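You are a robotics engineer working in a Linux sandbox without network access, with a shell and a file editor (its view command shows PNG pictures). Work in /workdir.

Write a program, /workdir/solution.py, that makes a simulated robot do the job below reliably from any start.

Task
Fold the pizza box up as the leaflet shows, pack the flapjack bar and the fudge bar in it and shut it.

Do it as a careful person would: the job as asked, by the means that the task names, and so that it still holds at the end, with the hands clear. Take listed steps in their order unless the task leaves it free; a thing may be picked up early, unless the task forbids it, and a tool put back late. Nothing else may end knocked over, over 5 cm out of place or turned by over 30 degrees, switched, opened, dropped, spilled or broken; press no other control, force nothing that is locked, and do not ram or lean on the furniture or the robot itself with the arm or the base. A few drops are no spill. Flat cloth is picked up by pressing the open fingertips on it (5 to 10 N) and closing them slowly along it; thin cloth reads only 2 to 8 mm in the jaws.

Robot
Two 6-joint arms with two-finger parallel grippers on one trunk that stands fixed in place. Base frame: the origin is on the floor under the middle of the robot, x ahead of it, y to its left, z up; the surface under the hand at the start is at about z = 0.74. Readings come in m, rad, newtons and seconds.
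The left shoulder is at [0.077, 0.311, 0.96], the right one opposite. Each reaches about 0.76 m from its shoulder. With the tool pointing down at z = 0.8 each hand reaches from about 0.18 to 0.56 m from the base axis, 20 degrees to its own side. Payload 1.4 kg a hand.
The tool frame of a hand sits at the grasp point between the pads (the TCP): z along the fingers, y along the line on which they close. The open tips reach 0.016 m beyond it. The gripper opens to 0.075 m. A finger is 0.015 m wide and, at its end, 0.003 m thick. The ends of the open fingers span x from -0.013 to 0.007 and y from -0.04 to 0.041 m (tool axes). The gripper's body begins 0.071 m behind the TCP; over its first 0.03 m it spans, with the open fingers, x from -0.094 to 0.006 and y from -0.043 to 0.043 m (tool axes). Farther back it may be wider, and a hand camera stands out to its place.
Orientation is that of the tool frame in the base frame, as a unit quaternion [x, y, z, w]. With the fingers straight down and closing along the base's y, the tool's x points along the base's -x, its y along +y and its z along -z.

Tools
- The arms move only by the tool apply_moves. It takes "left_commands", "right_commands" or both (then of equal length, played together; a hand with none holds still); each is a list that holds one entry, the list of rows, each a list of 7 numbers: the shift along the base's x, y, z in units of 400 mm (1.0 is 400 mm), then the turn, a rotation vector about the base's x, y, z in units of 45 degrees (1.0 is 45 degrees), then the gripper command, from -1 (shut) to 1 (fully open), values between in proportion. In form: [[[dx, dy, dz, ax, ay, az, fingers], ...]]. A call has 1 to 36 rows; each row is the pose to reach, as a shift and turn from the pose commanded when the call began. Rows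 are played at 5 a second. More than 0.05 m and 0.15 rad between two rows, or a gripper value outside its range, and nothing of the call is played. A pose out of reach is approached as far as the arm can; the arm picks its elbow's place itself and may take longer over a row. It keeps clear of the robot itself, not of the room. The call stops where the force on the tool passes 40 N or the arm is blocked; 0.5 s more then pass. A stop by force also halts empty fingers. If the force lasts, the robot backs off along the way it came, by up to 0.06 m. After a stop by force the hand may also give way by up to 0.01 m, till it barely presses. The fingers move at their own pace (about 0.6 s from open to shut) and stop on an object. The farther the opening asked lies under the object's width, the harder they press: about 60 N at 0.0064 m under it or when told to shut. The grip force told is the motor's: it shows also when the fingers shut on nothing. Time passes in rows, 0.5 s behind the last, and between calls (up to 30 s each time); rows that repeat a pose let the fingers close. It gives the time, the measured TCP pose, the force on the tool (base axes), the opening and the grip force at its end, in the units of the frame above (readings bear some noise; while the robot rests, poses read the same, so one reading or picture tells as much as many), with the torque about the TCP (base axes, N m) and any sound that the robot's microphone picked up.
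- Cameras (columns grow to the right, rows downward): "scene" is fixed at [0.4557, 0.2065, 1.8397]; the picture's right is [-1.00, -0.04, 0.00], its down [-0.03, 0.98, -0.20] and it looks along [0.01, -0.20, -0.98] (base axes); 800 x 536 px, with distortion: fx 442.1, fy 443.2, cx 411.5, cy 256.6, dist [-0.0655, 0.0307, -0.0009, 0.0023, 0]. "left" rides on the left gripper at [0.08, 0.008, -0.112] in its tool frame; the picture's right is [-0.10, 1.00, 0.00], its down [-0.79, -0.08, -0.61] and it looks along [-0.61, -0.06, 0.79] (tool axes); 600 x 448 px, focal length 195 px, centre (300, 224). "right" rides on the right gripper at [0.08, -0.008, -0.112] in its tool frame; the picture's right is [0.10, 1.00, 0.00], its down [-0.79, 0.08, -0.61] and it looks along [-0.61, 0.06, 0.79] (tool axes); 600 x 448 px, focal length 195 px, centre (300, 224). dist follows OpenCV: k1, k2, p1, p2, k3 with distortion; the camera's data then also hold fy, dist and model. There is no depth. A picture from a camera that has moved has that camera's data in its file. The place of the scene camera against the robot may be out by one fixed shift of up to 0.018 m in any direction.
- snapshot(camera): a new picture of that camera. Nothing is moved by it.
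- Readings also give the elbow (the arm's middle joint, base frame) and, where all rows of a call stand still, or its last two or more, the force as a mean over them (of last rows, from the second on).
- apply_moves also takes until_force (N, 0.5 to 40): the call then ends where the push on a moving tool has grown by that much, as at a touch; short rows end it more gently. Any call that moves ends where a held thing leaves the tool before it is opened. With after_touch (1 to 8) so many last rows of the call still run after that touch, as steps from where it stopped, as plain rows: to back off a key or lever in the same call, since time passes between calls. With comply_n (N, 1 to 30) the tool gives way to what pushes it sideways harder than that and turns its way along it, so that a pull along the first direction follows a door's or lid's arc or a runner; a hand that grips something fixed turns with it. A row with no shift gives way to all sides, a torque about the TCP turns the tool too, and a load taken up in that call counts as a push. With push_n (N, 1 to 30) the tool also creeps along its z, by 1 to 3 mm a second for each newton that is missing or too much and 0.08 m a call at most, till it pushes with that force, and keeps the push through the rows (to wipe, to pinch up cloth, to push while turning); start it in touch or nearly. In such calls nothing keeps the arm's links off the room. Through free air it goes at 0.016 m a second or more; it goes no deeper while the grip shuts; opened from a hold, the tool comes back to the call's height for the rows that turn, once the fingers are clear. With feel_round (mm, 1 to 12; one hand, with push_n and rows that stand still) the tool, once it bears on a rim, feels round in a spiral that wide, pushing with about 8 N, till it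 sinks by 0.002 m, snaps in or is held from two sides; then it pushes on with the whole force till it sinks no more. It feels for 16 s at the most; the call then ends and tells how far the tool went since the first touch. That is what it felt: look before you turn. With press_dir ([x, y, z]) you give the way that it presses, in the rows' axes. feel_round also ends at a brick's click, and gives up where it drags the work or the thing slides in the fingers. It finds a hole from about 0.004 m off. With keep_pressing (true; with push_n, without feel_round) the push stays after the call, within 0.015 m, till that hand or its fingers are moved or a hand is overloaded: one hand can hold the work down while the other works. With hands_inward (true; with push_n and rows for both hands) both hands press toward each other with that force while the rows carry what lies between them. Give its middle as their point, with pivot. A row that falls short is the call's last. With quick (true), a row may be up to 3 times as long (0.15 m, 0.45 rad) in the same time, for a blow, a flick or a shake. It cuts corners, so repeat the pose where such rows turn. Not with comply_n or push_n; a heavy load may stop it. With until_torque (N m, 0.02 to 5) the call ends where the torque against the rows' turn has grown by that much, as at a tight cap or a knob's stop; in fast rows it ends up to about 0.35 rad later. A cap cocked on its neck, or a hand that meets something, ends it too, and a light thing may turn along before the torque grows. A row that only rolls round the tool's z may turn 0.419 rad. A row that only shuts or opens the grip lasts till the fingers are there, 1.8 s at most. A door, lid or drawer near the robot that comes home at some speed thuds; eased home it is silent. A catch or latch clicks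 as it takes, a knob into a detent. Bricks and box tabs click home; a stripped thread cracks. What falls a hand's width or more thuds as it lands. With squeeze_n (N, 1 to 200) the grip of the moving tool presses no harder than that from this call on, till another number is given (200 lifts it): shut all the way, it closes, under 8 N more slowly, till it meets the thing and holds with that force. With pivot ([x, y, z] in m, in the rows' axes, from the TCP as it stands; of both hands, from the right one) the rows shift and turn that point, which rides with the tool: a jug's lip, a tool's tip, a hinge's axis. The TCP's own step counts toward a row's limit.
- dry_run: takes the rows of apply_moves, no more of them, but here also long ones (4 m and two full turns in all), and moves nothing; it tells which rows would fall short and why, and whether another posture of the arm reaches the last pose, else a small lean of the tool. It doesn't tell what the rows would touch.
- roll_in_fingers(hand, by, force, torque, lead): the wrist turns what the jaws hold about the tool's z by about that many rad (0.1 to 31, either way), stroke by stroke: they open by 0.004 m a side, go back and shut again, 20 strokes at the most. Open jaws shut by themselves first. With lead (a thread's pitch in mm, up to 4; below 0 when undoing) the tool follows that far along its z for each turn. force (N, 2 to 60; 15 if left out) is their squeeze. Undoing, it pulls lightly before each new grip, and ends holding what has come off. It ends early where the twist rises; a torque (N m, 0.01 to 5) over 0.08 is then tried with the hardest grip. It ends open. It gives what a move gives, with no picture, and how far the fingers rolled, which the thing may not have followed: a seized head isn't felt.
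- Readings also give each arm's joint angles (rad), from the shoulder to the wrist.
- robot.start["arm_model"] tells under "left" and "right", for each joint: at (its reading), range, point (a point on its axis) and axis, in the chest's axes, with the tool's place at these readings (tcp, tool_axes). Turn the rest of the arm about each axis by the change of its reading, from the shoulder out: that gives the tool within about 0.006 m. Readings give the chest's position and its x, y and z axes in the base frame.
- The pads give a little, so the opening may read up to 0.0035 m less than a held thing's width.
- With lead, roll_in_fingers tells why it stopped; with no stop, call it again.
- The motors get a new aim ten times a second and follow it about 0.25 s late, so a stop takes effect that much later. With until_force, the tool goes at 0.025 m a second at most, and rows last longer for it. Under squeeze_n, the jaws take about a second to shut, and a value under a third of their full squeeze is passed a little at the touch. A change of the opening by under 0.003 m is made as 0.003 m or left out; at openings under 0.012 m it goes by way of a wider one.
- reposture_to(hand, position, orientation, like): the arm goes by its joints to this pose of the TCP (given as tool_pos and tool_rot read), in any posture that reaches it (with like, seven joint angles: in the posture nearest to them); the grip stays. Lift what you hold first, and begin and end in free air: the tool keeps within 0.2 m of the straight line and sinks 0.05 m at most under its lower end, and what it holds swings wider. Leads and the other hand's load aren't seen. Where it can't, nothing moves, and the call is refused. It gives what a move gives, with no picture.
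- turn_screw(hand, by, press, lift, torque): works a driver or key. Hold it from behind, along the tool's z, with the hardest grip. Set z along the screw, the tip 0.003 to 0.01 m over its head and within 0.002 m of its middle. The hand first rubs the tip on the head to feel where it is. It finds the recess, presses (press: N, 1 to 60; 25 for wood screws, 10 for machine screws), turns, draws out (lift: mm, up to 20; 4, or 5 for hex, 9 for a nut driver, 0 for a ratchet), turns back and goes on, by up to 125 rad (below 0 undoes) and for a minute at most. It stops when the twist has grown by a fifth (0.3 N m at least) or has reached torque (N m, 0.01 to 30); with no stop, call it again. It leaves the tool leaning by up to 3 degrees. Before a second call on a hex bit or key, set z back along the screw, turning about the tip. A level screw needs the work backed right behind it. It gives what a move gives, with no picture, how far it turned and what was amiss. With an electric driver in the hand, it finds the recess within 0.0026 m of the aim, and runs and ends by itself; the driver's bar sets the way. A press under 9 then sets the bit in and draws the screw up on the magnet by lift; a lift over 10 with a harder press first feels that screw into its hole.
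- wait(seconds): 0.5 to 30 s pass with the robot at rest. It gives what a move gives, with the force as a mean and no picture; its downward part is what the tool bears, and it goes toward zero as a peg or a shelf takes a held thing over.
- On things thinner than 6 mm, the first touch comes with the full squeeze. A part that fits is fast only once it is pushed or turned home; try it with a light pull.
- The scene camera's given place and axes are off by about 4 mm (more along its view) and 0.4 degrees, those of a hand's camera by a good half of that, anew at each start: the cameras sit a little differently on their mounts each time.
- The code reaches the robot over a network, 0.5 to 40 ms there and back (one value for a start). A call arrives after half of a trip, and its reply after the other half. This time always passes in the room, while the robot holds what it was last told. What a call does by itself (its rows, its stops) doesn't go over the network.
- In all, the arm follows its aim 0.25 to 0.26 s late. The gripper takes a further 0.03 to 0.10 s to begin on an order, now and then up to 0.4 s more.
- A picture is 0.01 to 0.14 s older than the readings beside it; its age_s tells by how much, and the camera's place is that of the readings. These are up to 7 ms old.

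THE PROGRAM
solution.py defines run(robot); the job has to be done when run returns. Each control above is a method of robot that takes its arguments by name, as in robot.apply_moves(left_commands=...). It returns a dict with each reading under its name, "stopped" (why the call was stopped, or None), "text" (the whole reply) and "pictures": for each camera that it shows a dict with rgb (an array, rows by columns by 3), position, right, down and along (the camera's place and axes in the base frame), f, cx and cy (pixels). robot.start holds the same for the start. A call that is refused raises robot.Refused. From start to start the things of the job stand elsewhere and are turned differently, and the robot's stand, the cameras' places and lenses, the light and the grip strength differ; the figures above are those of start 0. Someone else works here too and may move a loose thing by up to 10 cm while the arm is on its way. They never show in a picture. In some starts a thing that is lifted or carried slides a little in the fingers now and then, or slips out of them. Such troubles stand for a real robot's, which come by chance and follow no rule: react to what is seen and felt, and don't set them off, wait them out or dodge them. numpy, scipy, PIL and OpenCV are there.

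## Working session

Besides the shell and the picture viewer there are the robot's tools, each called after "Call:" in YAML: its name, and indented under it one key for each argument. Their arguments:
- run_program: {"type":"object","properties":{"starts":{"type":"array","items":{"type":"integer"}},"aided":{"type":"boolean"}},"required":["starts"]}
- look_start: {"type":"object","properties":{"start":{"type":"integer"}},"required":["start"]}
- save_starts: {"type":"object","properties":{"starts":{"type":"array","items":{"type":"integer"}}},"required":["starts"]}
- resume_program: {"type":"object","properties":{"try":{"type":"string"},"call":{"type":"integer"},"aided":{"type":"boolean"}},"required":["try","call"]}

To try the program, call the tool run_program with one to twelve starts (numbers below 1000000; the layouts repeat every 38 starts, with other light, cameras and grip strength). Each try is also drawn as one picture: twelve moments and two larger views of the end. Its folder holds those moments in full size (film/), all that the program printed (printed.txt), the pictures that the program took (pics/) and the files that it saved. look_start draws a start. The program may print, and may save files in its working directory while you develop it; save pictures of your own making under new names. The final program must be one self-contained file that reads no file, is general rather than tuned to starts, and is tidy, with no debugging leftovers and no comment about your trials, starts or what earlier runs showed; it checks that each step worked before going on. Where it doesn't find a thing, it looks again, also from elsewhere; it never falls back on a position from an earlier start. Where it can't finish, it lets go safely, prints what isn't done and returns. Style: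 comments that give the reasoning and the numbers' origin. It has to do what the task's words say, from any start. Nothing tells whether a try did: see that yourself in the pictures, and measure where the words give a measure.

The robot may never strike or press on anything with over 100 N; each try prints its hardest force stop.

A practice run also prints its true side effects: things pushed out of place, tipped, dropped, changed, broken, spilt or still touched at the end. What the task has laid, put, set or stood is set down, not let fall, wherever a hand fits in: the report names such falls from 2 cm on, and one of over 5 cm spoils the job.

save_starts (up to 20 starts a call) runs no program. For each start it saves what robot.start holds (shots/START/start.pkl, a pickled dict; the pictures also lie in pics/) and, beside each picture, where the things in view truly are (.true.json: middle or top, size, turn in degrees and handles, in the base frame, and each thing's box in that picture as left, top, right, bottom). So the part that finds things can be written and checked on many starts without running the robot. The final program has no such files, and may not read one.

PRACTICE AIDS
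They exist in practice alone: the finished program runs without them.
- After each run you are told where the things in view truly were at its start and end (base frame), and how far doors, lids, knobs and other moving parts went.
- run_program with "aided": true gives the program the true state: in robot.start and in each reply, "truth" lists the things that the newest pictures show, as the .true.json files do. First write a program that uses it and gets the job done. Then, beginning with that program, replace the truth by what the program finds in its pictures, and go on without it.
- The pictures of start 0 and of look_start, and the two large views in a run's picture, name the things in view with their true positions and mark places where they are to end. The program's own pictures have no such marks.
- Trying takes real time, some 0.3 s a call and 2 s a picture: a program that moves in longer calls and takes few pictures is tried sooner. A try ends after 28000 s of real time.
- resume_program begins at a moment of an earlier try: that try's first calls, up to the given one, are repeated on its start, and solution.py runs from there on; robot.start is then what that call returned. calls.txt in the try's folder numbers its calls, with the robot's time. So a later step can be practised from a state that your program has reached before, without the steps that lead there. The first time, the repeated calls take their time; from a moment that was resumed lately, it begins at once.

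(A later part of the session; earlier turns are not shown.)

```bash
cd /workdir && cat src/e_move.py src/g_place.py src/h_lid.py src/i_bars.py
```

```text
FRICTION=np.radians([0.27,0.8,0.5,0.4,0.47,0.45])
STIFF=np.array([80,80,80,40,10,10.])
OTHER={'left':'right','right':'left'}
class Stuck(Exception): pass
class Pt:
    """A way point: tool point `at` is at p; R tool axes; w opening; f force the tool is to put on things; grip: opening asked for"""
    def __init__(s,p,R,w,at=TIP,f=(0,0,0),grip=None):
        s.R=R; s.w=w; s.at=np.array(at,float); s.f=np.array(f,float); s.tcp=np.array(p,float)-R@s.at; s.grip=w if grip is None else grip
    def point(s,at=None): return s.tcp+s.R@(s.at if at is None else at)
    def but(s,shift=(0,0,0),w=None,f=None,grip=None):
        return Pt(s.point()+shift,s.R,s.w if w is None else w,s.at,s.f if f is None else f,grip if grip is not None or w is not None else s.grip)
def finger(sign,w): return TIP+[0,sign*w/2,0]
def between(a,b,step,spin=6.):
    pa,pb=a.point(b.at),b.point(); d=rotvec(b.R@a.R.T)
    n=max(1,int(np.ceil(max(np.linalg.norm(pb-pa)/step,np.linalg.norm(b.tcp-a.tcp)/36,np.degrees(np.linalg.norm(d))/spin,np.linalg.norm(b.f-a.f)/6,abs(b.w-a.w)/max(step*1.5,6))-1e-6)))
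    return [Pt(pa+(pb-pa)*t,turn(d*t)@a.R,a.w+(b.w-a.w)*t,b.at,a.f+(b.f-a.f)*t,a.grip+(b.grip-a.grip)*t) for t in np.arange(1,n+1)/n]
def pose_of(h,q,w): return Pt(*forward(h,q)[:2],w,np.zeros(3))
def rest_pose(h): return Pt(shoulder(h)+heading(20*SIDE[h])*215+Z*15,pointing(20*SIDE[h]),OPEN)
def ease(q):
    """Room left in the joints, in mm of the same worth as clearance: the wrist sags by some degrees, and a straight elbow is weak."""
    return 150*float(min((np.minimum(q-Q_LOW,Q_HIGH-q)-[0.05,0.05,0.3,0.1,0.15,0.1]).min(),1))
class Body:
    def __init__(s,robot):
        s.robot=robot; s.last=robot.start; s.est=Belief(robot.start); s.room=None
        s.cmd={h:s.read(h) for h in HANDS}; s.aim={h:s.here(h) for h in HANDS}
        s.lead={h:np.zeros(6) for h in HANDS}; s.bias={h:np.zeros(6) for h in HANDS}; s.fric={h:FRICTION.copy() for h in HANDS}
        s.q={h:inverse(h,*s.read(h)) for h in HANDS}; s.lost=set(); s.holding={}; s.clicks=0
    def read(s,h): return np.array(s.last[h+'_tool_pos'])*1000,Rotation.from_quat(s.last[h+'_tool_rot']).as_matrix()
    def width(s,h): return s.last[h+'_width']*1000
    def here(s,h):
        p,R=s.est.true(h,*s.read(h)); return Pt(p,R,min(s.width(h),OPEN),np.zeros(3))
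    def balls(s,h,pt=None):
        pt=pt or s.aim[h]; return arm_balls(h,inverse(h,pt.tcp,pt.R),pt.w)
    def spare(s,h,pt,card,touch=None,other=None,bar=None):
        q=inverse(h,pt.tcp,pt.R); room=ease(q)
        if room<-15: return room-max(0,np.linalg.norm(forward(h,q)[0]-pt.tcp))
        return min(room,s.room.spare(arm_balls(h,q,pt.w),card,touch,other,bar))
    def path(s,h,pts,step=30.,spin=6.):
        out=[s.aim[h]]
        for p in pts: out+=between(out[-1],p,step,spin)
        return out[1:]
    def row(s,h,pt):
        q=s.est.joints(h,pt.tcp,pt.R); s.lead[h]=np.clip(s.lead[h]+(q-s.q[h])/0.003,-1,1); s.q[h]=q
        p,R,pts,ax=forward(h,q); tau=np.cross(ax,p+R@pt.at-pts)@pt.f/1000
        p,R,_,_=forward(h,np.clip(q+s.fric[h]*s.lead[h]+s.bias[h]+tau/STIFF,Q_LOW+0.02,Q_HIGH-0.02))
        return p,R,pt
    def play(s,paths,free=False,again=0,carry_on=False,**kw):
        rows={h:[s.row(h,p) for p in v] for h,v in paths.items()}; n=max(len(v) for v in rows.values())
        rows={h:v+v[-1:]*(n-len(v)) for h,v in rows.items()}
        i=0
        while i<n:
            out=[]; index=[]; prev={h:s.cmd[h] for h in rows}
            while i<n:
                d={h:(rows[h][i][0]-prev[h][0],rotvec(rows[h][i][1]@prev[h][1].T)) for h in rows}
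                k=int(max(max(np.linalg.norm(a)/48,np.linalg.norm(b)/0.144) for a,b in d.values()))+1
                if out and (len(out)+k>36 or any(np.trace(rows[h][i][1]@s.cmd[h][1].T)<-0.7 for h in rows)): break
                for t in np.arange(1,k+1)/k: out.append({h:(prev[h][0]+d[h][0]*t,turn(d[h][1]*t)@prev[h][1],rows[h][i][2]) for h in rows})
                prev={h:rows[h][i][:2] for h in rows}; index+=[i]*k; i+=1
            args={h+'_commands':[[[*((r[h][0]-s.cmd[h][0])/400).tolist(),*(rotvec(r[h][1]@s.cmd[h][1].T)/(np.pi/4)).tolist(),float(np.clip(2*r[h][2].grip/OPEN-1,-1,1))] for r in out]] for h in rows}
            was={h:s.read(h) for h in rows}
            s.last=s.robot.apply_moves(**args,**kw); s.note()
            for h in rows:
                s.cmd[h]=out[-1][h][:2]; s.aim[h]=out[-1][h][2]; p,R=s.read(h)
                s.est.moved(h,np.linalg.norm(p-was[h][0])/120+np.linalg.norm(rotvec(R@was[h][1].T))/0.7+0.03)
            for h in rows:
                short=re.search(h+r' hand out of reach[^:]*:([^(]*)',s.last['text'])
                if short and str(len(out)) in re.findall(r'\d+',short.group(1)): s.lost.add(h); s.cmd[h]=(s.read(h)[0]+4*Z,s.read(h)[1])
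            if s.last['stopped']:
                for h in rows:
                    s.cmd[h]=s.read(h); grip=s.aim[h].grip; s.aim[h]=s.here(h); s.aim[h].grip=grip; s.q[h]=inverse(h,*s.read(h)); s.lead[h]*=0
                at=re.search(r'row (\d+)',s.last['stopped'])
                if not(again and at and ('limit' in s.last['stopped'] or carry_on and 'left the tool' in s.last['stopped'])): return False
                again-=1; i=index[min(int(at.group(1)),len(index))-1]
        if free:
            for h in rows:
                if h in s.lost or np.linalg.norm(s.read(h)[0]-forward(h,s.q[h])[0])>25: s.resync(h); continue
                e=np.clip(s.q[h]-inverse(h,*s.read(h)),-0.02,0.02); e[1:4]*=ramp(s.q[h][2],0.6,1.0)
                s.bias[h]+=0.25*e; s.fric[h]=np.clip(s.fric[h]+0.2*e*s.lead[h],0.4*FRICTION,2*FRICTION)
        return True
    def note(s): pass
    def wait(s,seconds): s.last=s.robot.wait(seconds=seconds); s.note()
    def go(s,h,*pts,step=30.,spin=6.,**kw): return s.play({h:s.path(h,pts,step,spin)},**kw)
    def resync(s,h):
        """After a stop the robot's commanded pose is unknown; a move by the joints sets it anew."""
        p,R,_=s.row(h,s.aim[h])
        try: s.last=s.robot.reposture_to(hand=h,position=(p/1000).tolist(),orientation=Rotation.from_matrix(R).as_quat().tolist(),like=list(s.last[h+'_joint angles']))
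        except s.robot.Refused: return
        s.cmd[h]=(p,R); s.lost.discard(h); s.note()
    def route(s,h,goal,start=None,other=None):
        """Poses that lead by the joints from the present pose to the goal, directly or over higher ones, and their clearance."""
        start=start or s.aim[h]; card=Card(s.est.box()); other=s.balls(OTHER[h],other); ik=lambda p:inverse(h,p.tcp,p.R)
        a,z=ik(start),ik(goal); home=ik(rest_pose(h))
        def raised(q,by): return q+np.array([0,-0.3,0.05,0.05,0,0])*by
        def tucked(q): return np.r_[q[0],home[1:5],q[5]]
        vias=[[],[raised((a+z)/2,0.5)]]+[[raised(a,k),raised(z,k)] for k in(0.35,0.8,1.4)]+[[raised(a,k),tucked(a),tucked(z),raised(z,k)] for k in(0,0.4,0.9)]+[[raised(a,k),home,raised(z,k)] for k in(0,0.4,0.9)]
        best=(-np.inf,None); ends=[s.spare(h,p,card,None,other) for p in(start,goal)]
        for via in vias:
            qs=[a]
            for q in via+[z]:
                n=int(max(abs(q-qs[-1])/[0.07,0.07,0.09,0.12,0.12,0.135]))+1; qs+=list(np.linspace(qs[-1],q,n+1)[1:])
            k=np.arange(len(qs)); ws=start.w+(goal.w-start.w)*np.minimum(k/min(k[-1],5),1)
            need=np.minimum(14,np.minimum(ends[0]-2+3*k,ends[1]-2+3*k[::-1]))
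            lack=min(min(s.room.spare(arm_balls(h,q,w),card,None,other)-m,300*joint_margin(q)) for q,w,m in zip(qs,ws,need))
            if lack>best[0]: best=(lack,[pose_of(h,q,w) for q,w in zip(qs[1:-1],ws[1:-1])]+[goal])
            if lack>=0: break
        return best
    def at_rest(s,h): return np.linalg.norm(s.aim[h].tcp-rest_pose(h).tcp)<5
    def travel(s,h,goal):
        lack,pts=s.route(h,goal)
        if lack<-14 and not s.at_rest(OTHER[h]) and not s.aim[OTHER[h]].f.any():
            s.play({OTHER[h]:s.route(OTHER[h],rest_pose(OTHER[h]))[1]}); lack,pts=s.route(h,goal)
        if lack<-14: raise Stuck('no clear way for the %s arm'%h)
        return s.play({h:pts},free=True,squeeze_n=200)
    def look(s,name):
        r=s.robot.snapshot(camera=name); s.shot=r
        return s.est.view(name,r['pictures'][name],None if name=='scene' else s.read(name))
def search(score,*ranges,draws=150,seed=0):
    """The best arguments for score(): random draws from the ranges (lists are choices), then smaller and smaller steps from the best."""
    dice=np.random.default_rng(seed)
    def draw(near=None,size=1):
        return [(r[dice.integers(len(r))] if near is None else near[i]) if isinstance(r,list) else dice.uniform(*r) if near is None
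                else float(np.clip(near[i]+dice.normal()*size*(r[1]-r[0]),*r)) for i,r in enumerate(ranges)]
    found=sorted(((score(*x),x) for x in(draw() for _ in range(draws))),key=lambda f:-f[0])[:3]
    for k in range(draws):
        i=k%3 if k<draws//2 else int(np.argmax([f[0] for f in found])); x=draw(found[i][1],0.15*(1-k/draws)+0.015); v=score(*x)
        if v>found[i][0]: found[i]=(v,x)
    return max(found,key=lambda f:f[0])
# ---------------------------------------------------------------- moving the box about
def placed(st,x,y,yaw): return State([x,y,TABLE],rot(Z,yaw),st.ang)
def place_of(st): return np.array([*st.c[:2],azimuth(st.R[:,0])])
def wall_pose(st,name,h,sign,along,pitch,slant,w=30,up=0):
    """The jaws astride a standing wall, 17 mm down from its top."""
    a=st.ang[name]; return Jaws(st,name,h,sign,along,pitch).pose(0,arc(36,a)+[0,up],a-90+slant,w)
def plan_shift(b,st,goal,draws=100):
    walls=[n for n in('side+','side-') if st.ang[n]>55]; here=place_of(st); best=(-np.inf,)
    for part in(1,0.7,0.45,0.25):
        states=[st,placed(st,*(here+(goal-here)*part))]; cards=[Card(s) for s in states]
        def score(name,*how):
            keys=[(wall_pose(s,name,*how,up=up),c,(name,)) for up in(0,45) for s,c in zip(states,cards)]
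            return rate(b,how[0],keys)-0.05*abs(how[3])-0.25*abs(how[4])-0.03*abs(how[2])
        value,how=search(score,walls,list(HANDS),[1,-1],(-55,55),(-45,45),(-15,20),draws=draws)
        best=max(best,(min(value,3)+part,how,part),key=lambda f:f[0])
        if value>3: break
    return best
def shift_box(b,goal):
    goal=np.array(goal,float)
    for _ in range(4):
        st=b.est.box(); here=place_of(st)
        if np.linalg.norm((goal-here)*[1,1,3])<18: return
        r=plan_shift(b,st,goal); log('shift',I(here),'->',I(goal),fmt(r),r[1][0],r[2]); _,how,part=r; h=how[1]
        for g in HANDS: let_go(b,g)
        make_way(b,OTHER[h]); b.travel(h,wall_pose(st,*how,w=45,up=45)); peek(b,h)
        st=b.est.box(); here=place_of(st); grasp=wall_pose(st,*how)
        b.go(h,wall_pose(st,*how,w=45,up=45),grasp,step=14,free=True); shut=grasp.but(w=0)
        b.play({h:between(grasp,shut,4)+[shut]*3},squeeze_n=12); rep(b,h,'grasp')
        n=int(np.linalg.norm((goal-here)*[1,1,4])*part/14)+2; states=[placed(st,*(here+(goal-here)*part*t)) for t in np.linspace(0,1,n)]
        rows=[wall_pose(s,*how,w=0,up=4) for s in states]; b.play({h:rows+[wall_pose(states[-1],*how,w=0)]*2}); rep(b,h,'there')
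        b.go(h,wall_pose(states[-1],*how,w=30),wall_pose(states[-1],*how,w=45,up=45),step=12,squeeze_n=200)
        x,y,yaw=place_of(states[-1])
        for i,v,sd in((0,x,8),(1,y,8),(5,np.radians(yaw),0.06)): b.est.put(i,v,sd)
        peek(b,h)
# ---------------------------------------------------------------- the back wall and the lid
def raised(total): return {'back':min(total,90),'lid':max(total-90,0)}
def wing_pose(st,total,goal,name,h,sign,reach,first,last,w=24,out=0,pull=0):
    """The jaws astride a standing wing. They close along the back crease, so the wing may pivot between the pads as the lid rises."""
    F,t=with_angles(st,{**raised(total),name:90}).frames()[name]; p=t+F@[-144.6-reach-pull,np.sign(PANELS[name][1][1])*(82+26),0]
    y=st.R[:,1]*sign; R=rot(st.R[:,1],first+(last-first)*total/goal)@np.array([cross(y,-Z),y,-Z]).T
    return Pt(p-R[:,2]*out,R,w,(-3,0,4),-F[:,0]*pull/3)
def plan_raise(b,st,goal,draws=100):
    stages=(0,goal/2,goal); cards=[Card(with_angles(st,raised(a))) for a in stages]
    def keys(name,*how):
        return [(wing_pose(st,0,goal,name,*how,w=36,out=50),cards[0],()),*((wing_pose(st,a,goal,name,*how,w=10),c,(name,'flap')) for a,c in zip(stages,cards)),(wing_pose(st,goal*0.55,goal,name,*how,w=30,out=50),Card(with_angles(st,raised(goal*0.55))),())]
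    def plan(h):
        score,(name,*how)=search(lambda name,*x:rate(b,h,keys(name,h,*x))-0.2*x[3]-0.03*x[2],['wing+','wing-'],[1,-1],(100,138),(-35,15),(-15,45),draws=2*draws)
        return score,[h,name]+how,keys(name,h,*how)
    return with_holder(b,st,plan,None,'right',draws)
def raise_lid(b,goal=90):
    r=plan_raise(b,b.est.box(),goal); log('raise',fmt(r),r[1][1],I(r[2] or 0)); _,(h,name,*how),hold=r; take_hold(b,h,hold)
    pose=lambda a,**k:wing_pose(st,a,goal,name,h,*how,**k)
    st=b.est.box(); b.travel(h,pose(0,w=36,out=50)); peek(b,h); st=b.est.box()
    shift=follow(b,h,[pose(0,w=36,out=25)],step=14); shift=follow(b,h,[pose(0,w=30)],shift*0.8,step=10); shut=pose(0,w=0).but(shift*0.5)
    b.go(h,shut,shut,shut,shut,step=3,squeeze_n=8); rep(b,h,'grasp'); last=0
    for a in(goal/4,goal/2,goal*3/4,goal):
        shift=follow(b,h,[pose(t,w=0,pull=4) for t in np.linspace(last,a,6)[1:]],shift*0.7,step=14,most=14); last=a; rep(b,h,'%.0f'%a)
    b.wait(5); rep(b,h,'held'); peek(b,h)
    b.go(h,*(pose(a,w=0,pull=2) for a in np.linspace(goal,goal*0.55,10)[1:]),step=16); rep(b,h,'back')
    b.go(h,pose(goal*0.55,w=26),pose(goal*0.55,w=30,out=50),step=14,squeeze_n=200); peek(b,h)
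def lid_pose(J,total,first,last,gap=0,push=0,back=0):
    """Shut fingers behind the lid, 25 mm from its front edge."""
    lean=np.interp(total,[45,110],[first,last]); face=max(total,104+lean)
    tip=arc(53,min(total,90))+arc(173,total)-arc(np.interp(total,[10,40,70,100],[32,40,40,48]),face)+arc(1.3+3*np.cos(np.radians(face-90-lean)),face-90)
    return J.pose(0,tip+[gap+back,0],lean,0,arc(push,total+90))
def lid_angle(st): return st.ang['back']+st.ang['lid']
def plan_swing(b,st,h,stages,draws=100):
    now=lid_angle(st); cards=[Card(st)]+[Card(with_angles(st,raised(a))) for a in stages]
    def keys(sign,along,pitch,*lean):
        J=Jaws(st,'back',h,sign,along,pitch); first=lid_pose(J,now,*lean,gap=20)
        return [(first.but(Z*45),cards[0],()),(first,cards[0],('lid','flap'))]+[(lid_pose(J,a,*lean),c,NAMES) for a,c in zip(stages,cards[1:])]
    score,how=search(lambda *x:rate(b,h,keys(*x))-0.04*abs(x[1])-0.03*abs(x[2])-0.15*x[4]-0.4*max(x[3]+62-now,0),[1,-1],(-50,50),(-45,45),(-55,-15),(-40,0),draws=2*draws)
    return score,[h]+how,keys(*how)
def swing(b,h,how,stages):
    *how,first,last=how; st=b.est.box(); J=Jaws(st,'back',h,*how); pose=lambda a,**k:lid_pose(J,a,first,last,**k)
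    b.travel(h,pose(lid_angle(st),gap=20).but(Z*45)); peek(b,h); st=b.est.box(); J=Jaws(st,'back',h,*how); now=lid_angle(st)
    shift=follow(b,h,[pose(now,gap=20)],step=14)
    for a in stages:
        shift=follow(b,h,[pose(t,push=1) for t in np.linspace(now,a,int((a-now)/5)+2)[1:]],shift*0.7,step=14 if a<150 else 7,most=10); now=a; rep(b,h,str(a))
    return pose
TUCK_ARM=28.
def tuck_pose(J,rise,flap,lean,gap=0,push=0):
    """Shut fingertips on the flap's outer face while the lid stands `rise` degrees above level."""
    tip=[-183.2,53]+arc(173,rise)+arc(TUCK_ARM,rise-flap)+arc(3.5+gap,rise-flap+90)
    return J.pose(0,tip,lean,0,arc(-push,rise-flap+90))
def backstop_pose(J,lean,gap=0,up=0): return J.pose(0,(4.5+gap,28+up),lean,0)
def plan_tuck(b,st,h,others,draws=150):
    now=st.ang['flap']; stages=((28,now),(25,114),(9,110)); cards=[Card(with_angles(st,{**raised(180-e),'flap':a})) for e,a in stages]
    def score(sign,along,pitch,lean):
        J=Jaws(st,'front',h,sign,along,pitch)
        keys=[(tuck_pose(J,*stages[0],lean,gap=30),cards[0],())]+[(tuck_pose(J,*a,lean),c,('flap','lid','top','inner','front')) for a,c in zip(stages,cards)]
        return rate(b,h,keys,others)-0.1*abs(along)-0.05*abs(pitch)-0.1*abs(lean+30)
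    return search(score,[1,-1],(-25,25),(-45,45),(-48,-22),draws=draws)
def shut_lid(b):
    st=b.est.box()
    def plan(h):
        score,how,keys=plan_swing(b,st,h,(85,115,138)); return score,how,keys
    r=with_holder(b,st,plan,None,'right'); log('shut',fmt(r),I(r[2] or 0)); _,(h,*how),hold=r; g=OTHER[h]; take_hold(b,h,hold)
    pose=swing(b,h,how,(40,70,110,138)); b.holding.pop(g); pt=b.aim[g].but(f=(0,0,0)); b.go(g,pt,pt.but(st.R@[40,0,40]),step=20)
    rows=[pose(t,push=1) for t in(143,148,152)]; follow(b,h,rows); rep(b,h,'152')
    for n,a in raised(152).items(): b.est.expect(n,a,2)
    st=b.est.box(); K=Jaws(st,'back',h,*how[:3]); r=plan_tuck(b,st,g,[b.balls(h),b.balls(h,backstop_pose(K,how[4]))]); log('tuck',fmt(r)); *jaws,lean=r[1]
    b.travel(g,tuck_pose(Jaws(st,'front',g,*jaws),28,st.ang['flap'],lean,gap=35)); peek(b,g); b.x=(h,how,r[1]); save(b,'152'); tuck(b)
def tuck(b):
    h,how,(*jaws,lean)=b.x; g=OTHER[h]; st=b.est.box(); J=Jaws(st,'front',g,*jaws); K=Jaws(st,'back',h,*how[:3]); rise=180-lid_angle(st); now=st.ang['flap']
    pt=tuck_pose(J,rise,now,lean,gap=8); shift=settle(b,g,pt,follow(b,g,[pt],step=12)); shift=follow(b,g,[tuck_pose(J,rise-2,now+6,lean,push=0.5)],shift,step=5); rep(b,g,'on')
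    stop=backstop_pose(K,how[4]); back=follow(b,h,[b.aim[h].but(Z*15,f=(0,0,0)),backstop_pose(K,how[4],18,60),backstop_pose(K,how[4],18),backstop_pose(K,how[4],6)],step=16)
    settle(b,h,stop,follow(b,h,[stop],back,step=4)); rep(b,h,'stop'); last=np.array([rise-2,now+6])
    for goal in((rise-3,88),(24,114),(17,114),(9,110)):
        shift=follow(b,g,[tuck_pose(J,e,a,lean,push=0.07*(a-now)) for e,a in np.linspace(last,goal,4)[1:]],shift*0.8,step=5,most=14); last=goal; rep(b,g,I(goal))
    b.go(g,tuck_pose(J,11,105,lean,gap=14),J.pose(0,(0,115),lean,0),step=10); peek(b,g)
    b.go(g,J.pose(0,(-30,100),lean,0),J.pose(0,(-30,60),lean,0,(0,-2)),*[J.pose(0,(-30,54),lean,0,(0,-10))]*3,step=6,again=1); rep(b,g,'home'); b.wait(4); rep(b,g,'held')
    b.go(g,J.pose(0,(-30,60),lean,0),J.pose(0,(-10,130),lean,0),step=10); b.go(h,backstop_pose(K,how[4],25),backstop_pose(K,how[4],25,90),step=15); peek(b,g); b.wait(20); peek(b,g)
# ---------------------------------------------------------------- the bars
def bar_pose(place,floor,h,sign,along,pitch,slant,w,up=0):
    """The jaws across a bar that lies at (x, y, heading), the lower fingertip 3 mm above what it lies on."""
    a=heading(place[2]); y=cross(Z,a)*sign; R=rot(a,slant)@rot(y,pitch)@np.array([cross(y,-Z),y,-Z]).T
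    low=(SHUT[:,:3]@R[2]+SHUT[:,4]*BAR[1]/2*R[2,1]-SHUT[:,3]).min(); at=np.array([-2.,0,9])
    return Pt([*(place[:2]+a[:2]*along),floor+3-low+at@R[2]+up],R,w,at)
def slot_place(st,slot,flip):
    """Slots lie 34 mm to either side of the box's middle; `slot` is that side's bearing in the box."""
    yaw=place_of(st)[2]+slot; return np.array([*(st.c+34*heading(yaw))[:2],yaw+90*flip])
def plan_bar(b,st,name,slots,draws=150):
    card=Card(st); lies=np.array(b.room.bars[name],float); floor=TABLE+THICK
    def score(h,slot,flip,*how):
        goal=slot_place(st,slot,flip); m=np.inf
        for pt,touch in((bar_pose(lies,TABLE,h,*how,OPEN),()),(bar_pose(goal,floor,h,*how,60),('base',)),(bar_pose(goal,floor,h,*how,60,up=75),()),(bar_pose(lies,TABLE,h,*how,OPEN,up=40),())):
            m=min(m,b.spare(h,pt,card,touch,bar=name))
            if m<-15: break
        return min(m,8)-0.04*abs(how[2])-0.3*abs(how[3])-0.15*abs(how[1])
    return max((search(score,[h],list(slots),[1,-1],[1,-1],(-25,25),(-60,60),(-12,12),draws=draws) for h in HANDS),key=lambda f:f[0])
def pack_bar(b,name,slots):
    r=plan_bar(b,b.est.box(),name,slots); log(name,fmt(r)); h,slot,flip,*how=r[1]
    for g in HANDS: let_go(b,g)
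    make_way(b,OTHER[h]); lies=np.array(b.room.bars[name],float); pick=lambda w,**k:bar_pose(lies,TABLE,h,*how,w,**k)
    b.travel(h,pick(OPEN,up=60)); vw=peek(b,h); log('bar',I1(find_bar(vw,name)),I(lies))
    shift=follow(b,h,[pick(OPEN,up=25)],step=14); follow(b,h,[pick(OPEN)],shift*0.8,step=10); rep(b,h,'down')
    b.go(h,pick(54),step=5); shut=pick(BAR[1]).but(grip=30); b.go(h,*[shut]*6,squeeze_n=5); rep(b,h,'grip')
    del b.room.bars[name]; st=b.est.box(); goal=slot_place(st,slot,flip); put=lambda w,**k:bar_pose(goal,TABLE+THICK,h,*how,w,**k)
    carry=lambda pt:pt.but(grip=30)
    b.go(h,carry(pick(48,up=100)),step=14); b.play({h:[carry(p) for p in b.route(h,put(48,up=100))[1]]}); rep(b,h,'over'); peek(b,h)
    goal=slot_place(b.est.box(),slot,flip); b.go(h,carry(put(48,up=75)),carry(put(48,up=12)),carry(put(48,up=-2)),carry(put(48,up=-2)),step=10); rep(b,h,'set')
    b.go(h,put(60),put(60),put(60,up=80),step=12,squeeze_n=200); b.room.bars[name]=goal; vw=peek(b,h); log('bar',I1(find_bar(vw,name)),I(goal))
    return slot
```

```bash
cd /workdir && cat src/f_fold.py
```

```text
KEEP,GIVE=0.65,12.
# flap: the crease it turns about, its length, where along the crease the fingers may go
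FLAPS={'side+':('side+',53.,(-70,70)),'side-':('side-',53.,(-70,70)),'wing+':('wing+',45.3,(-285,-208)),'wing-':('wing-',45.3,(-285,-208)),
       'flap':('flap',44.9,(-52,52)),'inner':('top',59.2,(-24,24)),'front':('front',59.,(-60,60))}
def crease_frame(st,name,along=0):
    """A point of the crease, and the direction across it, away from the parent panel."""
    parent,p,d,_=PANELS[name]; R,t=st.frames()[parent]; d=np.array([*d,0.]); p=np.array([*p,0.])+abs(d[[1,0,2]])*along
    return t+R@p,R@d
def with_angles(st,angles):
    st=st.copy(); st.ang.update(angles); return st
def bent(name,angle): return {'top':angle/2,'inner':angle/2} if name=='inner' else {name:angle}
def bend(st,name): return st.ang['top']+st.ang['inner'] if name=='inner' else st.ang[name]
def arc(r,degrees): return r*heading(degrees)[:2]
class Jaws:
    """A hand whose jaws close across a level crease. Places are (out from the crease, up from the card's middle); lean > 0 tips the hand the way the flap folds."""
    def __init__(s,st,crease,h,sign,along,pitch):
        s.h,s.sign=h,sign; s.p,out=crease_frame(st,crease,along); s.out=unit(out*[1,1,0]); s.axis=cross(s.out,Z); s.p[2]=TABLE+THICK/2
        y=s.out*sign; s.R=rot(y,pitch)@np.array([cross(y,-Z),y,-Z]).T; s.tip=TIP-X*10*ramp(s.R[2,0],-0.1,0.1)
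    def pose(s,which,place,lean,w,f=(0,0),grip=None):
        """which: -1 puts the inner fingertip at the place, 1 the outer one, 0 the point between them."""
        return Pt(s.p+s.out*place[0]+Z*place[1],rot(s.axis,lean)@s.R,w,s.tip+Y*which*s.sign*w/2,s.out*f[0]+Z*f[1],grip)
    def pin(s,d,lean,w,press=0,grip=None,up=0): return s.pose(-1,(-d,THICK/2+up),lean,w,(0,-press),grip)
    def place(s,p): return np.array([(p-s.p)@s.out,p[2]-s.p[2]])
def rate(b,h,keys,others=(None,)):
    m=np.inf
    for pt,card,touch in keys:
        for other in others:
            m=min(m,b.spare(h,pt,card,touch,other))
            if m<-15: return m
    return min(m,12)+0.1*min(m,40)
# ---------------------------------------------------------------- folding a flap with one hand
MOST_LEAN=46.
def pinch_steps(L,d,start,goal,lean0=0.):
    """(flap angle, lean of the hand, opening) while one fingertip pins the card d inside the crease and the other carries the flap's edge round."""
    out=[]; A=np.array([-d,THICK/2]); lean=lean0
    for th in np.r_[np.arange(start,goal,1.),goal]:
        E=arc(L,th)-A; psi,far=azimuth(E),np.linalg.norm(E)
        if not out: overlap=far*np.sin(np.radians(psi-lean0))
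        stuck=psi-np.degrees(np.arcsin(min(overlap/far,1)))
        lean=max(lean,min(max(min(stuck,lean+1) if th-lean<58 else lean0,th-78 if th>78 else lean0),MOST_LEAN))
        if lean>=MOST_LEAN and th-lean<40: out.append((th,lean,out[-1][2])); break
        w=max(far*np.cos(np.radians(psi-lean))+THICK/2*abs(np.sin(np.radians(th-lean))),0)
        if th>90+lean: w=(d*np.sin(np.radians(th))+THICK)/np.sin(np.radians(th-lean))
        out.append((th,lean,w))
    return np.array(out)
def farthest(name): return {'inner':28,'side+':36,'side-':36}.get(name,40)
def plan_pinch(b,st,name,draws=100):
    crease,L,span=FLAPS[name]; now=bend(st,name); touch=(name,crease,PANELS[crease][0])
    cards=[Card(with_angles(st,bent(name,a))) for a in(now,max(now,45),135)]
    def score(h,sign,along,pitch):
        J=Jaws(st,crease,h,sign,along,pitch); d=OPEN-7-L
        keys=[(J.pin(d,MOST_LEAN,62),cards[1],touch),(J.pin(d,-2,OPEN),cards[0],touch),(J.pin(20,0,OPEN,up=70),cards[0],touch),(J.pin(farthest(name),MOST_LEAN,20),cards[2],touch)]
        return rate(b,h,keys)-0.12*abs(pitch)-abs(along-np.mean(span))*0.02+min(b.room.on_table(J.p-J.out*15)-10,0)
    return search(score,list(HANDS),[1,-1],span,(-40,40),draws=draws)
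# (lean, spare opening) for the catch of a flat flap's edge: with -2 degrees one tip is on the card and the other on the table
CATCHES=((-3.8,7),(-2.5,7),(-5.,7),(-1.2,7),(-3.2,9),(-6.,7))
def pinch_pass(b,name,how,goal,press,squeeze,hold=0,catch=CATCHES[0]):
    crease,L,_=FLAPS[name]; st=b.est.box(); J=Jaws(st,crease,*how); h=J.h; now=bend(st,name)
    lean0=catch[0]+2*ramp(now,2,8); d=min(OPEN-catch[1]-L*np.cos(np.radians(now)),farthest(name)); S=pinch_steps(L,d,now,goal,lean0); w0=min(S[0,2]+14,OPEN)
    high=L*np.sin(np.radians(now))+12; above=J.pin(d,lean0,w0,up=high)
    if np.linalg.norm(b.aim[h].point(above.at)-above.point())>60: b.travel(h,J.pin(d,lean0,w0,up=high+20))
    b.go(h,above,step=15,free=True,squeeze_n=200)
    off=(above.point()-b.here(h).point(above.at))*[1,1,0]
    rows=b.path(h,[J.pin(d,lean0,w0,up=-3).but(off*0.7)],step=12); rows+=rows[-1:]+between(rows[-1],J.pin(d,lean0,w0,press,up=-3),12); rows+=rows[-1:]
    rows+=between(rows[-1],J.pin(d,lean0,S[0,2],press,S[0,2]-20,up=-3),2.7); rows+=rows[-1:]*3
    caught=True; lean=lean0
    if now<8:
        b.play({h:rows},again=2,squeeze_n=squeeze); rows=[]; rep(b,h,'catch'); caught=b.width(h)>S[0,2]-11 and b.last[h+'_finger_force']>5
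        if caught: d=b.width(h)+1-L; S=pinch_steps(L,d,now,goal,lean0)
    if caught:
        t=np.r_[0,np.cumsum(np.maximum(abs(np.diff(S[:,1]))/np.where(S[1:,1]<8,3.5,6),abs(np.diff(S[:,2]))/4))+1e-6]
        for k in np.linspace(0,t[-1],int(t[-1])+2)[1:]:
            th,lean,w=(np.interp(k,t,S[:,i]) for i in range(3)); rows.append(J.pin(d,lean,w,press,max(w-20+12*ramp(th,100,135),0),up=-3-lean/12))
        b.play({h:rows},again=2,carry_on=S[-1,0]>100,squeeze_n=squeeze); rep(b,h,'d%.0f %s'%(d,I(S[-1])))
        if hold and (b.last[h+'_finger_force']>3 or S[-1,0]>100): b.wait(hold)
    b.go(h,J.pin(d,lean,OPEN,press*0.5),J.pin(d,lean*0.6,OPEN,3),J.pin(d,0,OPEN,up=max(high,L*np.sin(np.radians(min(KEEP*(S[-1,0]-GIVE),90)))+14)),step=15,spin=8,squeeze_n=200)
def fold_flap(b,name,least,most=145):
    r=plan_pinch(b,b.est.box(),name); log(name,fmt(r)); how=r[1]; h=how[0]; misses=0
    for g in HANDS: let_go(b,g)
    make_way(b,OTHER[h]); b.travel(h,Jaws(b.est.box(),FLAPS[name][0],*how).pin(15,0,OPEN,up=30+40*(name=='inner'))); peek(b,h)
    for k in range(8):
        now=bend(b.est.box(),name)
        if now>least: return
        if now<3: pinch_pass(b,name,how,min(50,most),21,11,1,CATCHES[misses%6]); misses+=1
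        elif now<20: pinch_pass(b,name,how,min(70,most),21,10,hold=2)
        else: pinch_pass(b,name,how,most,21,11,hold=6)
        peek(b,h)
# ---------------------------------------------------------------- holding the card down
HOLD=18.
def leaning(h,p,tilt,side,roll):
    az=azimuth(p-shoulder(h)); return rot(heading(az),side)@pointing(az,tilt,roll)
def hold_pose(st,h,u,v,tilt,side,roll,up=0,press=0):
    p=st.c+st.R@[u,v,THICK]; R=leaning(h,p,tilt,side,roll)
    return Pt(p+Z*up,R,0,TIP-X*10*ramp(R[2,0],-0.1,0.1),-Z*press)
def plan_hold(b,st,h,span,cards,others,draws=120,first=None):
    if span is None: return plan_grip(b,st,h,cards,others,draws,first)
    span=(max(span[0],-60 if st.ang['back']>5 else -1e3),min(span[1],62 if st.ang['front']>5 else 1e3))
    def score(u,v,*lean):
        pt=hold_pose(st,h,u,v,*lean); keys=[(pt,c,('base','back','lid','front')) for c in cards]
        m=rate(b,h,keys[:1],others)
        if m>-15: m=min(m,rate(b,h,keys[1:]+[(pt.but(Z*65),cards[0],())]))
        return m-0.05*np.hypot(*lean[:2])-0.25*max(np.hypot(*lean[:2])-22,0)-0.01*abs(lean[2])+min(b.room.on_table(pt.point())-20,0)
    if first is not None and len(first)==5 and span[0]<=first[0]<=span[1] and score(*first)>4: return score(*first),first
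    return search(score,span,(-65,65),(-15,38),(-30,30),(-100,100),draws=2*draws)
def plan_grip(b,st,h,cards,others,draws,first):
    def score(*how):
        keys=[(rim_pose(st,h,*how,u=89),c,('front','top','inner','fear+','fear-','flap')) for c in cards]
        m=rate(b,h,keys[:1],others)
        if m>-15: m=min(m,rate(b,h,keys[1:]+[(rim_pose(st,h,*how,u=89,up=35),cards[0],())]))
        return m-0.05*np.hypot(*how[1:3])-0.25*max(np.hypot(*how[1:3])-25,0)-0.04*abs(how[0])
    if first is not None and len(first)==4 and score(*first)>4: return score(*first),first
    return search(score,(-55,55),(-35,38),(-30,30),(-100,100),draws=2*draws)
def grip_front(b,h,how):
    let_go(b,h); b.travel(h,rim_pose(b.est.box(),h,*how,u=89,up=35)); peek(b,h); st=b.est.box(); over=rim_pose(st,h,*how,u=89,up=7)
    shift=settle(b,h,over,follow(b,h,[over],step=14,most=10),most=10)*[1,1,0]; pt=rim_pose(st,h,*how,u=89,press=14).but(shift)
    b.go(h,pt,pt,pt,again=1); b.holding[h]=how; rep(b,h,'rim')
def hold_down(b,h,how):
    if b.holding.get(h)==how: return
    if len(how)==4: return grip_front(b,h,how)
    let_go(b,h); st=b.est.box(); b.travel(h,hold_pose(st,h,*how,up=65))
    down=hold_pose(st,h,*how,press=HOLD); b.go(h,hold_pose(st,h,*how,up=6),down,down,step=14,again=1); b.holding[h]=how; rep(b,h,'hold')
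def let_go(b,h):
    how=b.holding.pop(h,None)
    if how is not None and len(how)==3: pt=b.aim[h].but(w=34); b.go(h,pt,pt,pt.but(Z*45),step=14,squeeze_n=200)
    elif how is not None: pt=b.aim[h].but(f=(0,0,0)); b.go(h,pt,pt.but(Z*65),step=20)
def make_way(b,h):
    let_go(b,h)
    if not b.at_rest(h): b.travel(h,rest_pose(h))
def with_holder(b,st,plan,span,usual,draws=120):
    """The better of the two ways to share the work between the hands: (score, working hand's arguments, holding hand's). The first key is where the work begins."""
    best=(-np.inf,None,None)
    for h in (usual,OTHER[usual]):
        if best[0]>9: break
        score,how,keys=plan(h); score-=3*(h!=usual)
        if score>max(best[0],-15):
            q0,q1=(inverse(h,p.tcp,p.R) for p in(rest_pose(h),keys[0][0]))
            others=[b.balls(h,k[0]) for k in keys]+[arm_balls(h,q0+(q1-q0)*t,OPEN) for t in(0.4,0.7)]
            held=plan_hold(b,st,OTHER[h],span,[k[1] for k in keys[1::2]],others,draws,b.holding.get(OTHER[h]))
            best=max(best,(min(score,held[0]+3),how,held[1]),key=lambda f:f[0])
        elif score>best[0]: best=(score,how,None)
    return best
def take_hold(b,h,hold):
    let_go(b,h)
    if b.holding.get(OTHER[h])!=hold: let_go(b,OTHER[h]); make_way(b,h)
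    hold_down(b,OTHER[h],hold)
def follow(b,h,pts,shift=None,step=9,most=25,**kw):
    """Go through the poses, aiming off by `shift`; return the shift that also makes up for the error now left."""
    shift=np.zeros(3) if shift is None else shift
    b.go(h,*(p.but(shift,grip=p.grip) for p in pts),step=step,again=1,carry_on=True,**kw); err=pts[-1].point()-b.here(h).point(pts[-1].at); b.err=err; b.err_t=b.last['time_s']
    shift=shift+0.9*err; return shift*min(1,most/np.linalg.norm(shift))
def settle(b,h,pt,shift,times=2,**kw):
    for _ in range(times):
        if np.linalg.norm(b.err)>2.5: shift=follow(b,h,[pt,pt],shift,**kw)
    return shift
# ---------------------------------------------------------------- pushing a raised flap right over
def push_pose(J,L,angle,lean,gap=0,push=0):
    """Shut fingers against a flap's outer face: its edge bears on the finger's tapered back until the flap is the steeper of the two, then the tip bears on the flap."""
    face=max(angle,104+lean); tip=arc(L,angle)-arc(15,face)+arc(1.3+3*np.cos(np.radians(face-90-lean)),face-90)
    return J.pose(0,tip+[gap,0],lean,0,arc(push,angle+90))
def plan_push(b,st,name,goal,usual,draws=100):
    crease,L,span=FLAPS[name]; now=st.ang[name]; cards=[Card(with_angles(st,{name:a})) for a in(now,min(goal,100),goal)]
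    def keys(h,sign,along,pitch,lean):
        J=Jaws(st,crease,h,sign,along,pitch); first=push_pose(J,L,now,lean,gap=10)
        return [(first.but(Z*45),cards[0],()),(first,cards[0],(name,)),(push_pose(J,L,min(goal,100),lean),cards[1],(name,)),(push_pose(J,L,goal,lean),cards[2],(name,'lid'))]
    def plan(h):
        score,how=search(lambda *x:rate(b,h,keys(h,*x))-0.05*abs(x[2])-0.03*abs(x[1]-np.mean(span))-0.08*abs(x[3]+8)-0.25*max(x[3]+50-now,0),[1,-1],span,(-40,40),(-30,30),draws=draws)
        return score,[h]+how,keys(h,*how)
    return with_holder(b,st,plan,{'s':(-140,130),'w':(-190,-105),'f':(-200,-20)}[name[0]],usual,draws)
def push_over(b,name,goal,force=0,seconds=5,usual='right'):
    r=plan_push(b,b.est.box(),name,goal,usual); log('push',name,fmt(r),'hold',I(r[2] or 0)); _,(*how,lean),hold=r; h=how[0]; crease,L,_=FLAPS[name]; take_hold(b,h,hold)
    st=b.est.box(); b.travel(h,push_pose(Jaws(st,crease,*how),L,st.ang[name],lean,gap=10).but(Z*45)); peek(b,h)
    st=b.est.box(); J=Jaws(st,crease,*how); now=st.ang[name]; pose=lambda a,**k:push_pose(J,L+3,a,lean,**k); most=4.; free=min(goal,130)
    shift=follow(b,h,[pose(now,gap=10)],step=14)
    rows=[pose(a,push=most*min(0.3+(a-now)/70,1)) for a in np.linspace(now,free,int((free-now)/10)+2)]
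    shift=follow(b,h,rows,shift*0.7,most=12); rep(b,h,'pushed')
    if goal>free:
        rows=[pose(a,push=most) for a in np.linspace(free,goal,4)[1:]]
        if force: b.go(h,*(pt.but(shift*[1,1,0],f=(-0.3*J.out-Z)*force*k/3) for k,pt in enumerate(rows,1)),step=6,again=1)
        else: shift=follow(b,h,rows,shift*0.7,step=6,most=12); settle(b,h,rows[-1],shift,most=14)
    else: settle(b,h,rows[-1],shift,most=14)
    rep(b,h,'settled')
    if seconds: b.wait(seconds); rep(b,h,'held')
    b.go(h,*[pose(a,push=most*(a-100)/60) for a in(130,105) if a<goal],pose(85,gap=3),pose(85,gap=3).but(Z*50),step=14); peek(b,h)
# ---------------------------------------------------------------- the ears
SHUT=BALLS[BALLS[:,4]!=0]
EAR_ARM=43.
def ear_touch(st,name,angle,h,tilt,side,roll,low,twist):
    """Shut fingers against the outer face of an ear: the fingertip's place, the tool's axes, the way to push, and where on the ear they bear (from its crease, above the side's)."""
    su,sv=(1 if name[0]=='f' else -1),(1 if name[-1]=='+' else -1)
    R=rot(Z,-su*sv*twist*(angle-70))@leaning(h,st.c+st.R@[88.2*su,86.6*sv,0],tilt,side,roll)
    F,t=with_angles(st,{name:angle}).frames()[name]; L=(SHUT[:,:3]-TIP+4*X)@R.T@F; r=SHUT[:,3]
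    along,up=EAR_ARM+su*L[:,0],low+sv*L[:,1]
    deep=np.where((along<60+0.7*r)&(up<51+0.7*r),L[:,2]+r,-99); i=deep.argmax(); soft=np.exp((deep-deep[i])/2)
    return t+F@[(88.2+EAR_ARM)*su,(86.6+low)*sv,-deep[i]-THICK/2],R,unit(F[:,2]*[1,1,0]),soft@along/soft.sum(),soft@up/soft.sum(),deep[i]
def ear_pose(st,name,angle,*how,gap=0,up=0,push=0):
    p,R,n=ear_touch(st,name,angle,*how)[:3]
    return Pt(p-n*gap+Z*up,R,0,TIP-4*X,n*push)
def plan_ear(b,st,name,goal=142,draws=100):
    touch=(name,); start=st.ang[name]; half=(start+goal)/2; cards=[Card(with_angles(st,{name:a})) for a in(start,half,goal)]
    def keys(*how): return [(ear_pose(st,name,start,*how,gap=9,up=55),cards[0],()),(ear_pose(st,name,start+8,*how),cards[0],touch),(ear_pose(st,name,half,*how),cards[1],touch),(ear_pose(st,name,goal,*how),cards[2],touch)]
    def tipping(*how):
        """A push high on the ear and near its crease tips the side wall instead of folding the ear."""
        bear=np.array([ear_touch(st,name,a,*how)[3:] for a in(20,130)])
        return [9,4]@np.maximum(bear[:,1]/np.maximum(bear[:,0],10)-0.8,0)+0.25*np.maximum(bear[:,2]-12,0).sum()
    def plan(h):
        score,how=search(lambda *x:rate(b,h,keys(h,*x))-tipping(h,*x)-0.04*np.hypot(*x[:2]),(-20,45),(-35,35),(-100,100),(18,30),(0,0.9),draws=draws)
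        return score,[h]+how,keys(h,*how)
    return with_holder(b,st,plan,None if st.ang['front']>60 else (-140,70) if name[0]=='f' else (-70,125),'left' if name[0]=='f' else 'right',draws)
def fold_ear(b,name,goal=142,seconds=2):
    r=plan_ear(b,b.est.box(),name,goal); log(name,fmt(r),'%.1f'%r[1][-1],'hold',I(r[2] or 0)); _,how,hold=r; h=how[0]; take_hold(b,h,hold)
    st=b.est.box(); b.travel(h,ear_pose(st,name,st.ang[name],*how,gap=9,up=55)); peek(b,h)
    st=b.est.box(); start=st.ang[name]; pose=lambda a,**k:ear_pose(st,name,a,*how,**k)
    rows=b.path(h,[pose(start,gap=9,up=55),pose(start,gap=9),pose(start)],step=14)
    rows+=[pose(a,push=0.5+1.5*a/140,up=np.interp(a,[0,70,140],[0,6,-5])) for a in np.linspace(start,goal,int((goal-start)/10)+2)[1:]]
    shift=follow(b,h,rows,step=15,most=12); rep(b,h,'swept'); settle(b,h,rows[-1],shift,most=12); rep(b,h,'settled'); b.wait(seconds)
    b.go(h,*(pose(a,push=1) for a in(140,120) if a<goal-10),pose(100),pose(80,gap=3),pose(80,gap=3,up=55),step=14); peek(b,h)
# ---------------------------------------------------------------- the front wall
def curled(total):
    """The three creases of the front as the inner wall goes round."""
    front=np.interp(total,[35,70,110,150,180,210,270],[0,10,42,72,82,87,90]); top=min(0.52*(total-front),90)
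    return {'front':front,'top':top,'inner':total-front-top}
def curl_pose(J,total,scoop,gap=0,squeeze=0):
    a=curled(total); under=max(total,104+scoop); over=np.interp(total,[170,270],[16,24])
    tip=arc(53,a['front'])+arc(6.9,a['front']+a['top'])+arc(52.3,total)-arc(over,under)+arc(np.interp(total,[100,170],[3.5,1.3]),under-90)
    if tip[1]<0.5: tip+=arc((0.5-tip[1])/np.sin(np.radians(under)),under)
    force=[np.interp(total,[30,70,110,148,180,210,240,270],v) for v in([0,-2.3,-2.4,-1.3,0,-0.5,-2.5,-2.5],[0,0.8,-0.8,-2.2,-4.5,-6,-5,-3])]
    lean=np.interp(total,[85,140,215,270],[scoop,-15,-15,0])
    wall=(1.3-tip@arc(1,a['front']-90))/np.cos(np.radians(lean+90-a['front']))
    w=np.interp(total,[100,150],[0,62]) if total<165 else min(wall+np.interp(total,[165,205],[24,0]),62)
    return J.pose(-1,tip+[gap,0],lean,w,force,w-squeeze)
def rim_pose(st,h,v,*lean,u=86.,up=0,press=0): return hold_pose(st,h,u,v,*lean,up=52+up,press=press).but(w=3)
def plan_press(b,st,h,other,draws=100):
    card=Card(with_angles(st,curled(270))); touch=('top','inner','front','fear+','fear-')
    def score(*x): return rate(b,h,[(rim_pose(st,h,*x),card,touch),(rim_pose(st,h,*x,up=35),card,())],[other])-0.08*np.hypot(*x[1:3])-0.02*abs(x[0])
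    return search(score,(-68,68),(-15,38),(-30,30),(-100,100),draws=draws)
def plan_roll(b,st,draws=100):
    touch=('front','top','inner','fear+','fear-'); now=bend(st,'inner'); stages=(now,110,165,215,270); cards=[Card(with_angles(st,curled(a))) for a in stages]
    def keys(h,sign,along,pitch,scoop):
        J=Jaws(st,'front',h,sign,along,pitch); first=curl_pose(J,now,scoop,gap=18)
        return [(first.but(Z*50),cards[0],()),(first,cards[0],touch)]+[(curl_pose(J,a,scoop),c,touch) for a,c in zip(stages[1:],cards[1:])]
    def plan(h):
        best=(-np.inf,)
        for span in((-45,-20),(20,45)):
            score,how=search(lambda *x:rate(b,h,keys(h,*x))-0.1*abs(x[2])-0.1*(x[3]+40),[1,-1],span,(-40,40),(-40,-22),draws=draws*2//3)
            if score>-15: score=min(score,plan_press(b,st,OTHER[h],b.balls(h,keys(h,*how)[-1][0]),draws)[0]+3)
            best=max(best,(score,[h]+how,keys(h,*how)),key=lambda f:f[0])
        return best
    return with_holder(b,st,plan,(-42,10),'left',draws)
def roll_over(b):
    r=plan_roll(b,b.est.box()); log('roll',fmt(r),I(r[2] or 0)); _,(*how,scoop),hold=r; h=how[0]; take_hold(b,h,hold)
    st=b.est.box(); b.travel(h,curl_pose(Jaws(st,'front',*how),bend(st,'inner'),scoop,gap=18).but(Z*50,f=(0,0,0))); peek(b,h)
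    st=b.est.box(); J=Jaws(st,'front',*how); last=bend(st,'inner')
    shift=follow(b,h,[curl_pose(J,last,scoop,gap=18).but(f=(0,0,0))],step=14)
    for a in(80,115,148,180,205):
        shift=follow(b,h,[curl_pose(J,t,scoop) for t in np.linspace(last,a,6)[1:]],shift*0.7,step=8 if a<100 else 3,most=12,squeeze_n=20); rep(b,h,str(a)); last=a
    shift=shift*[1,1,0]
    b.go(h,*(J.pose(1,(1.3,z),lean,w,(-2,-7)).but(shift) for w,z,lean in((32,36,-10),(25,26,-5),(20,18,0))),step=3,again=3,carry_on=True); rep(b,h,'down')
    seat_tabs(b,h,J,shift)
def seat_tabs(b,h,J,shift):
    pt=J.pose(1,(1.3,16),0,9).but(shift/2,grip=0); b.go(h,*[pt]*6,again=2,carry_on=True,squeeze_n=55); rep(b,h,'hard')
    middle=J.place(b.here(h).point(J.tip))[0]; g=OTHER[h]; b.clicks=0
    clamp=J.pose(0,(middle,10),0,9,(0,-8)); b.go(h,clamp,clamp,clamp,again=1,carry_on=True,squeeze_n=200); rep(b,h,'eased')
    for n in('front','top','inner'): b.est.expect(n,{'front':90,'top':74,'inner':106}[n],1)
    let_go(b,g); r=plan_press(b,b.est.box(),g,b.balls(h),200); how=r[1]; log('press',fmt(r))
    b.travel(g,rim_pose(b.est.box(),g,*how,up=35)); peek(b,g); st=b.est.box()
    for u in(86,88.5,83.5):
        over=rim_pose(st,g,*how,u=u,up=7); shift=settle(b,g,over,follow(b,g,[over],step=14,most=10),most=10)*[1,1,0]; rep(b,g,'over')
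        for f in(15,30):
            pt=rim_pose(st,g,*how,u=u,press=f).but(shift); b.go(g,pt,pt,pt,again=1); rep(b,g,str(f))
        if b.clicks<2: b.go(h,*[clamp.but(w=14)]*3); rep(b,h,'loose')
        if b.clicks>=2: break
        b.go(h,*[clamp]*3); b.go(g,over)
    b.go(g,over,rim_pose(st,g,*how,up=50))
    b.go(h,J.pose(0,(middle,16),0,26),J.pose(0,(middle,85),0,26),step=14); peek(b,h)
```

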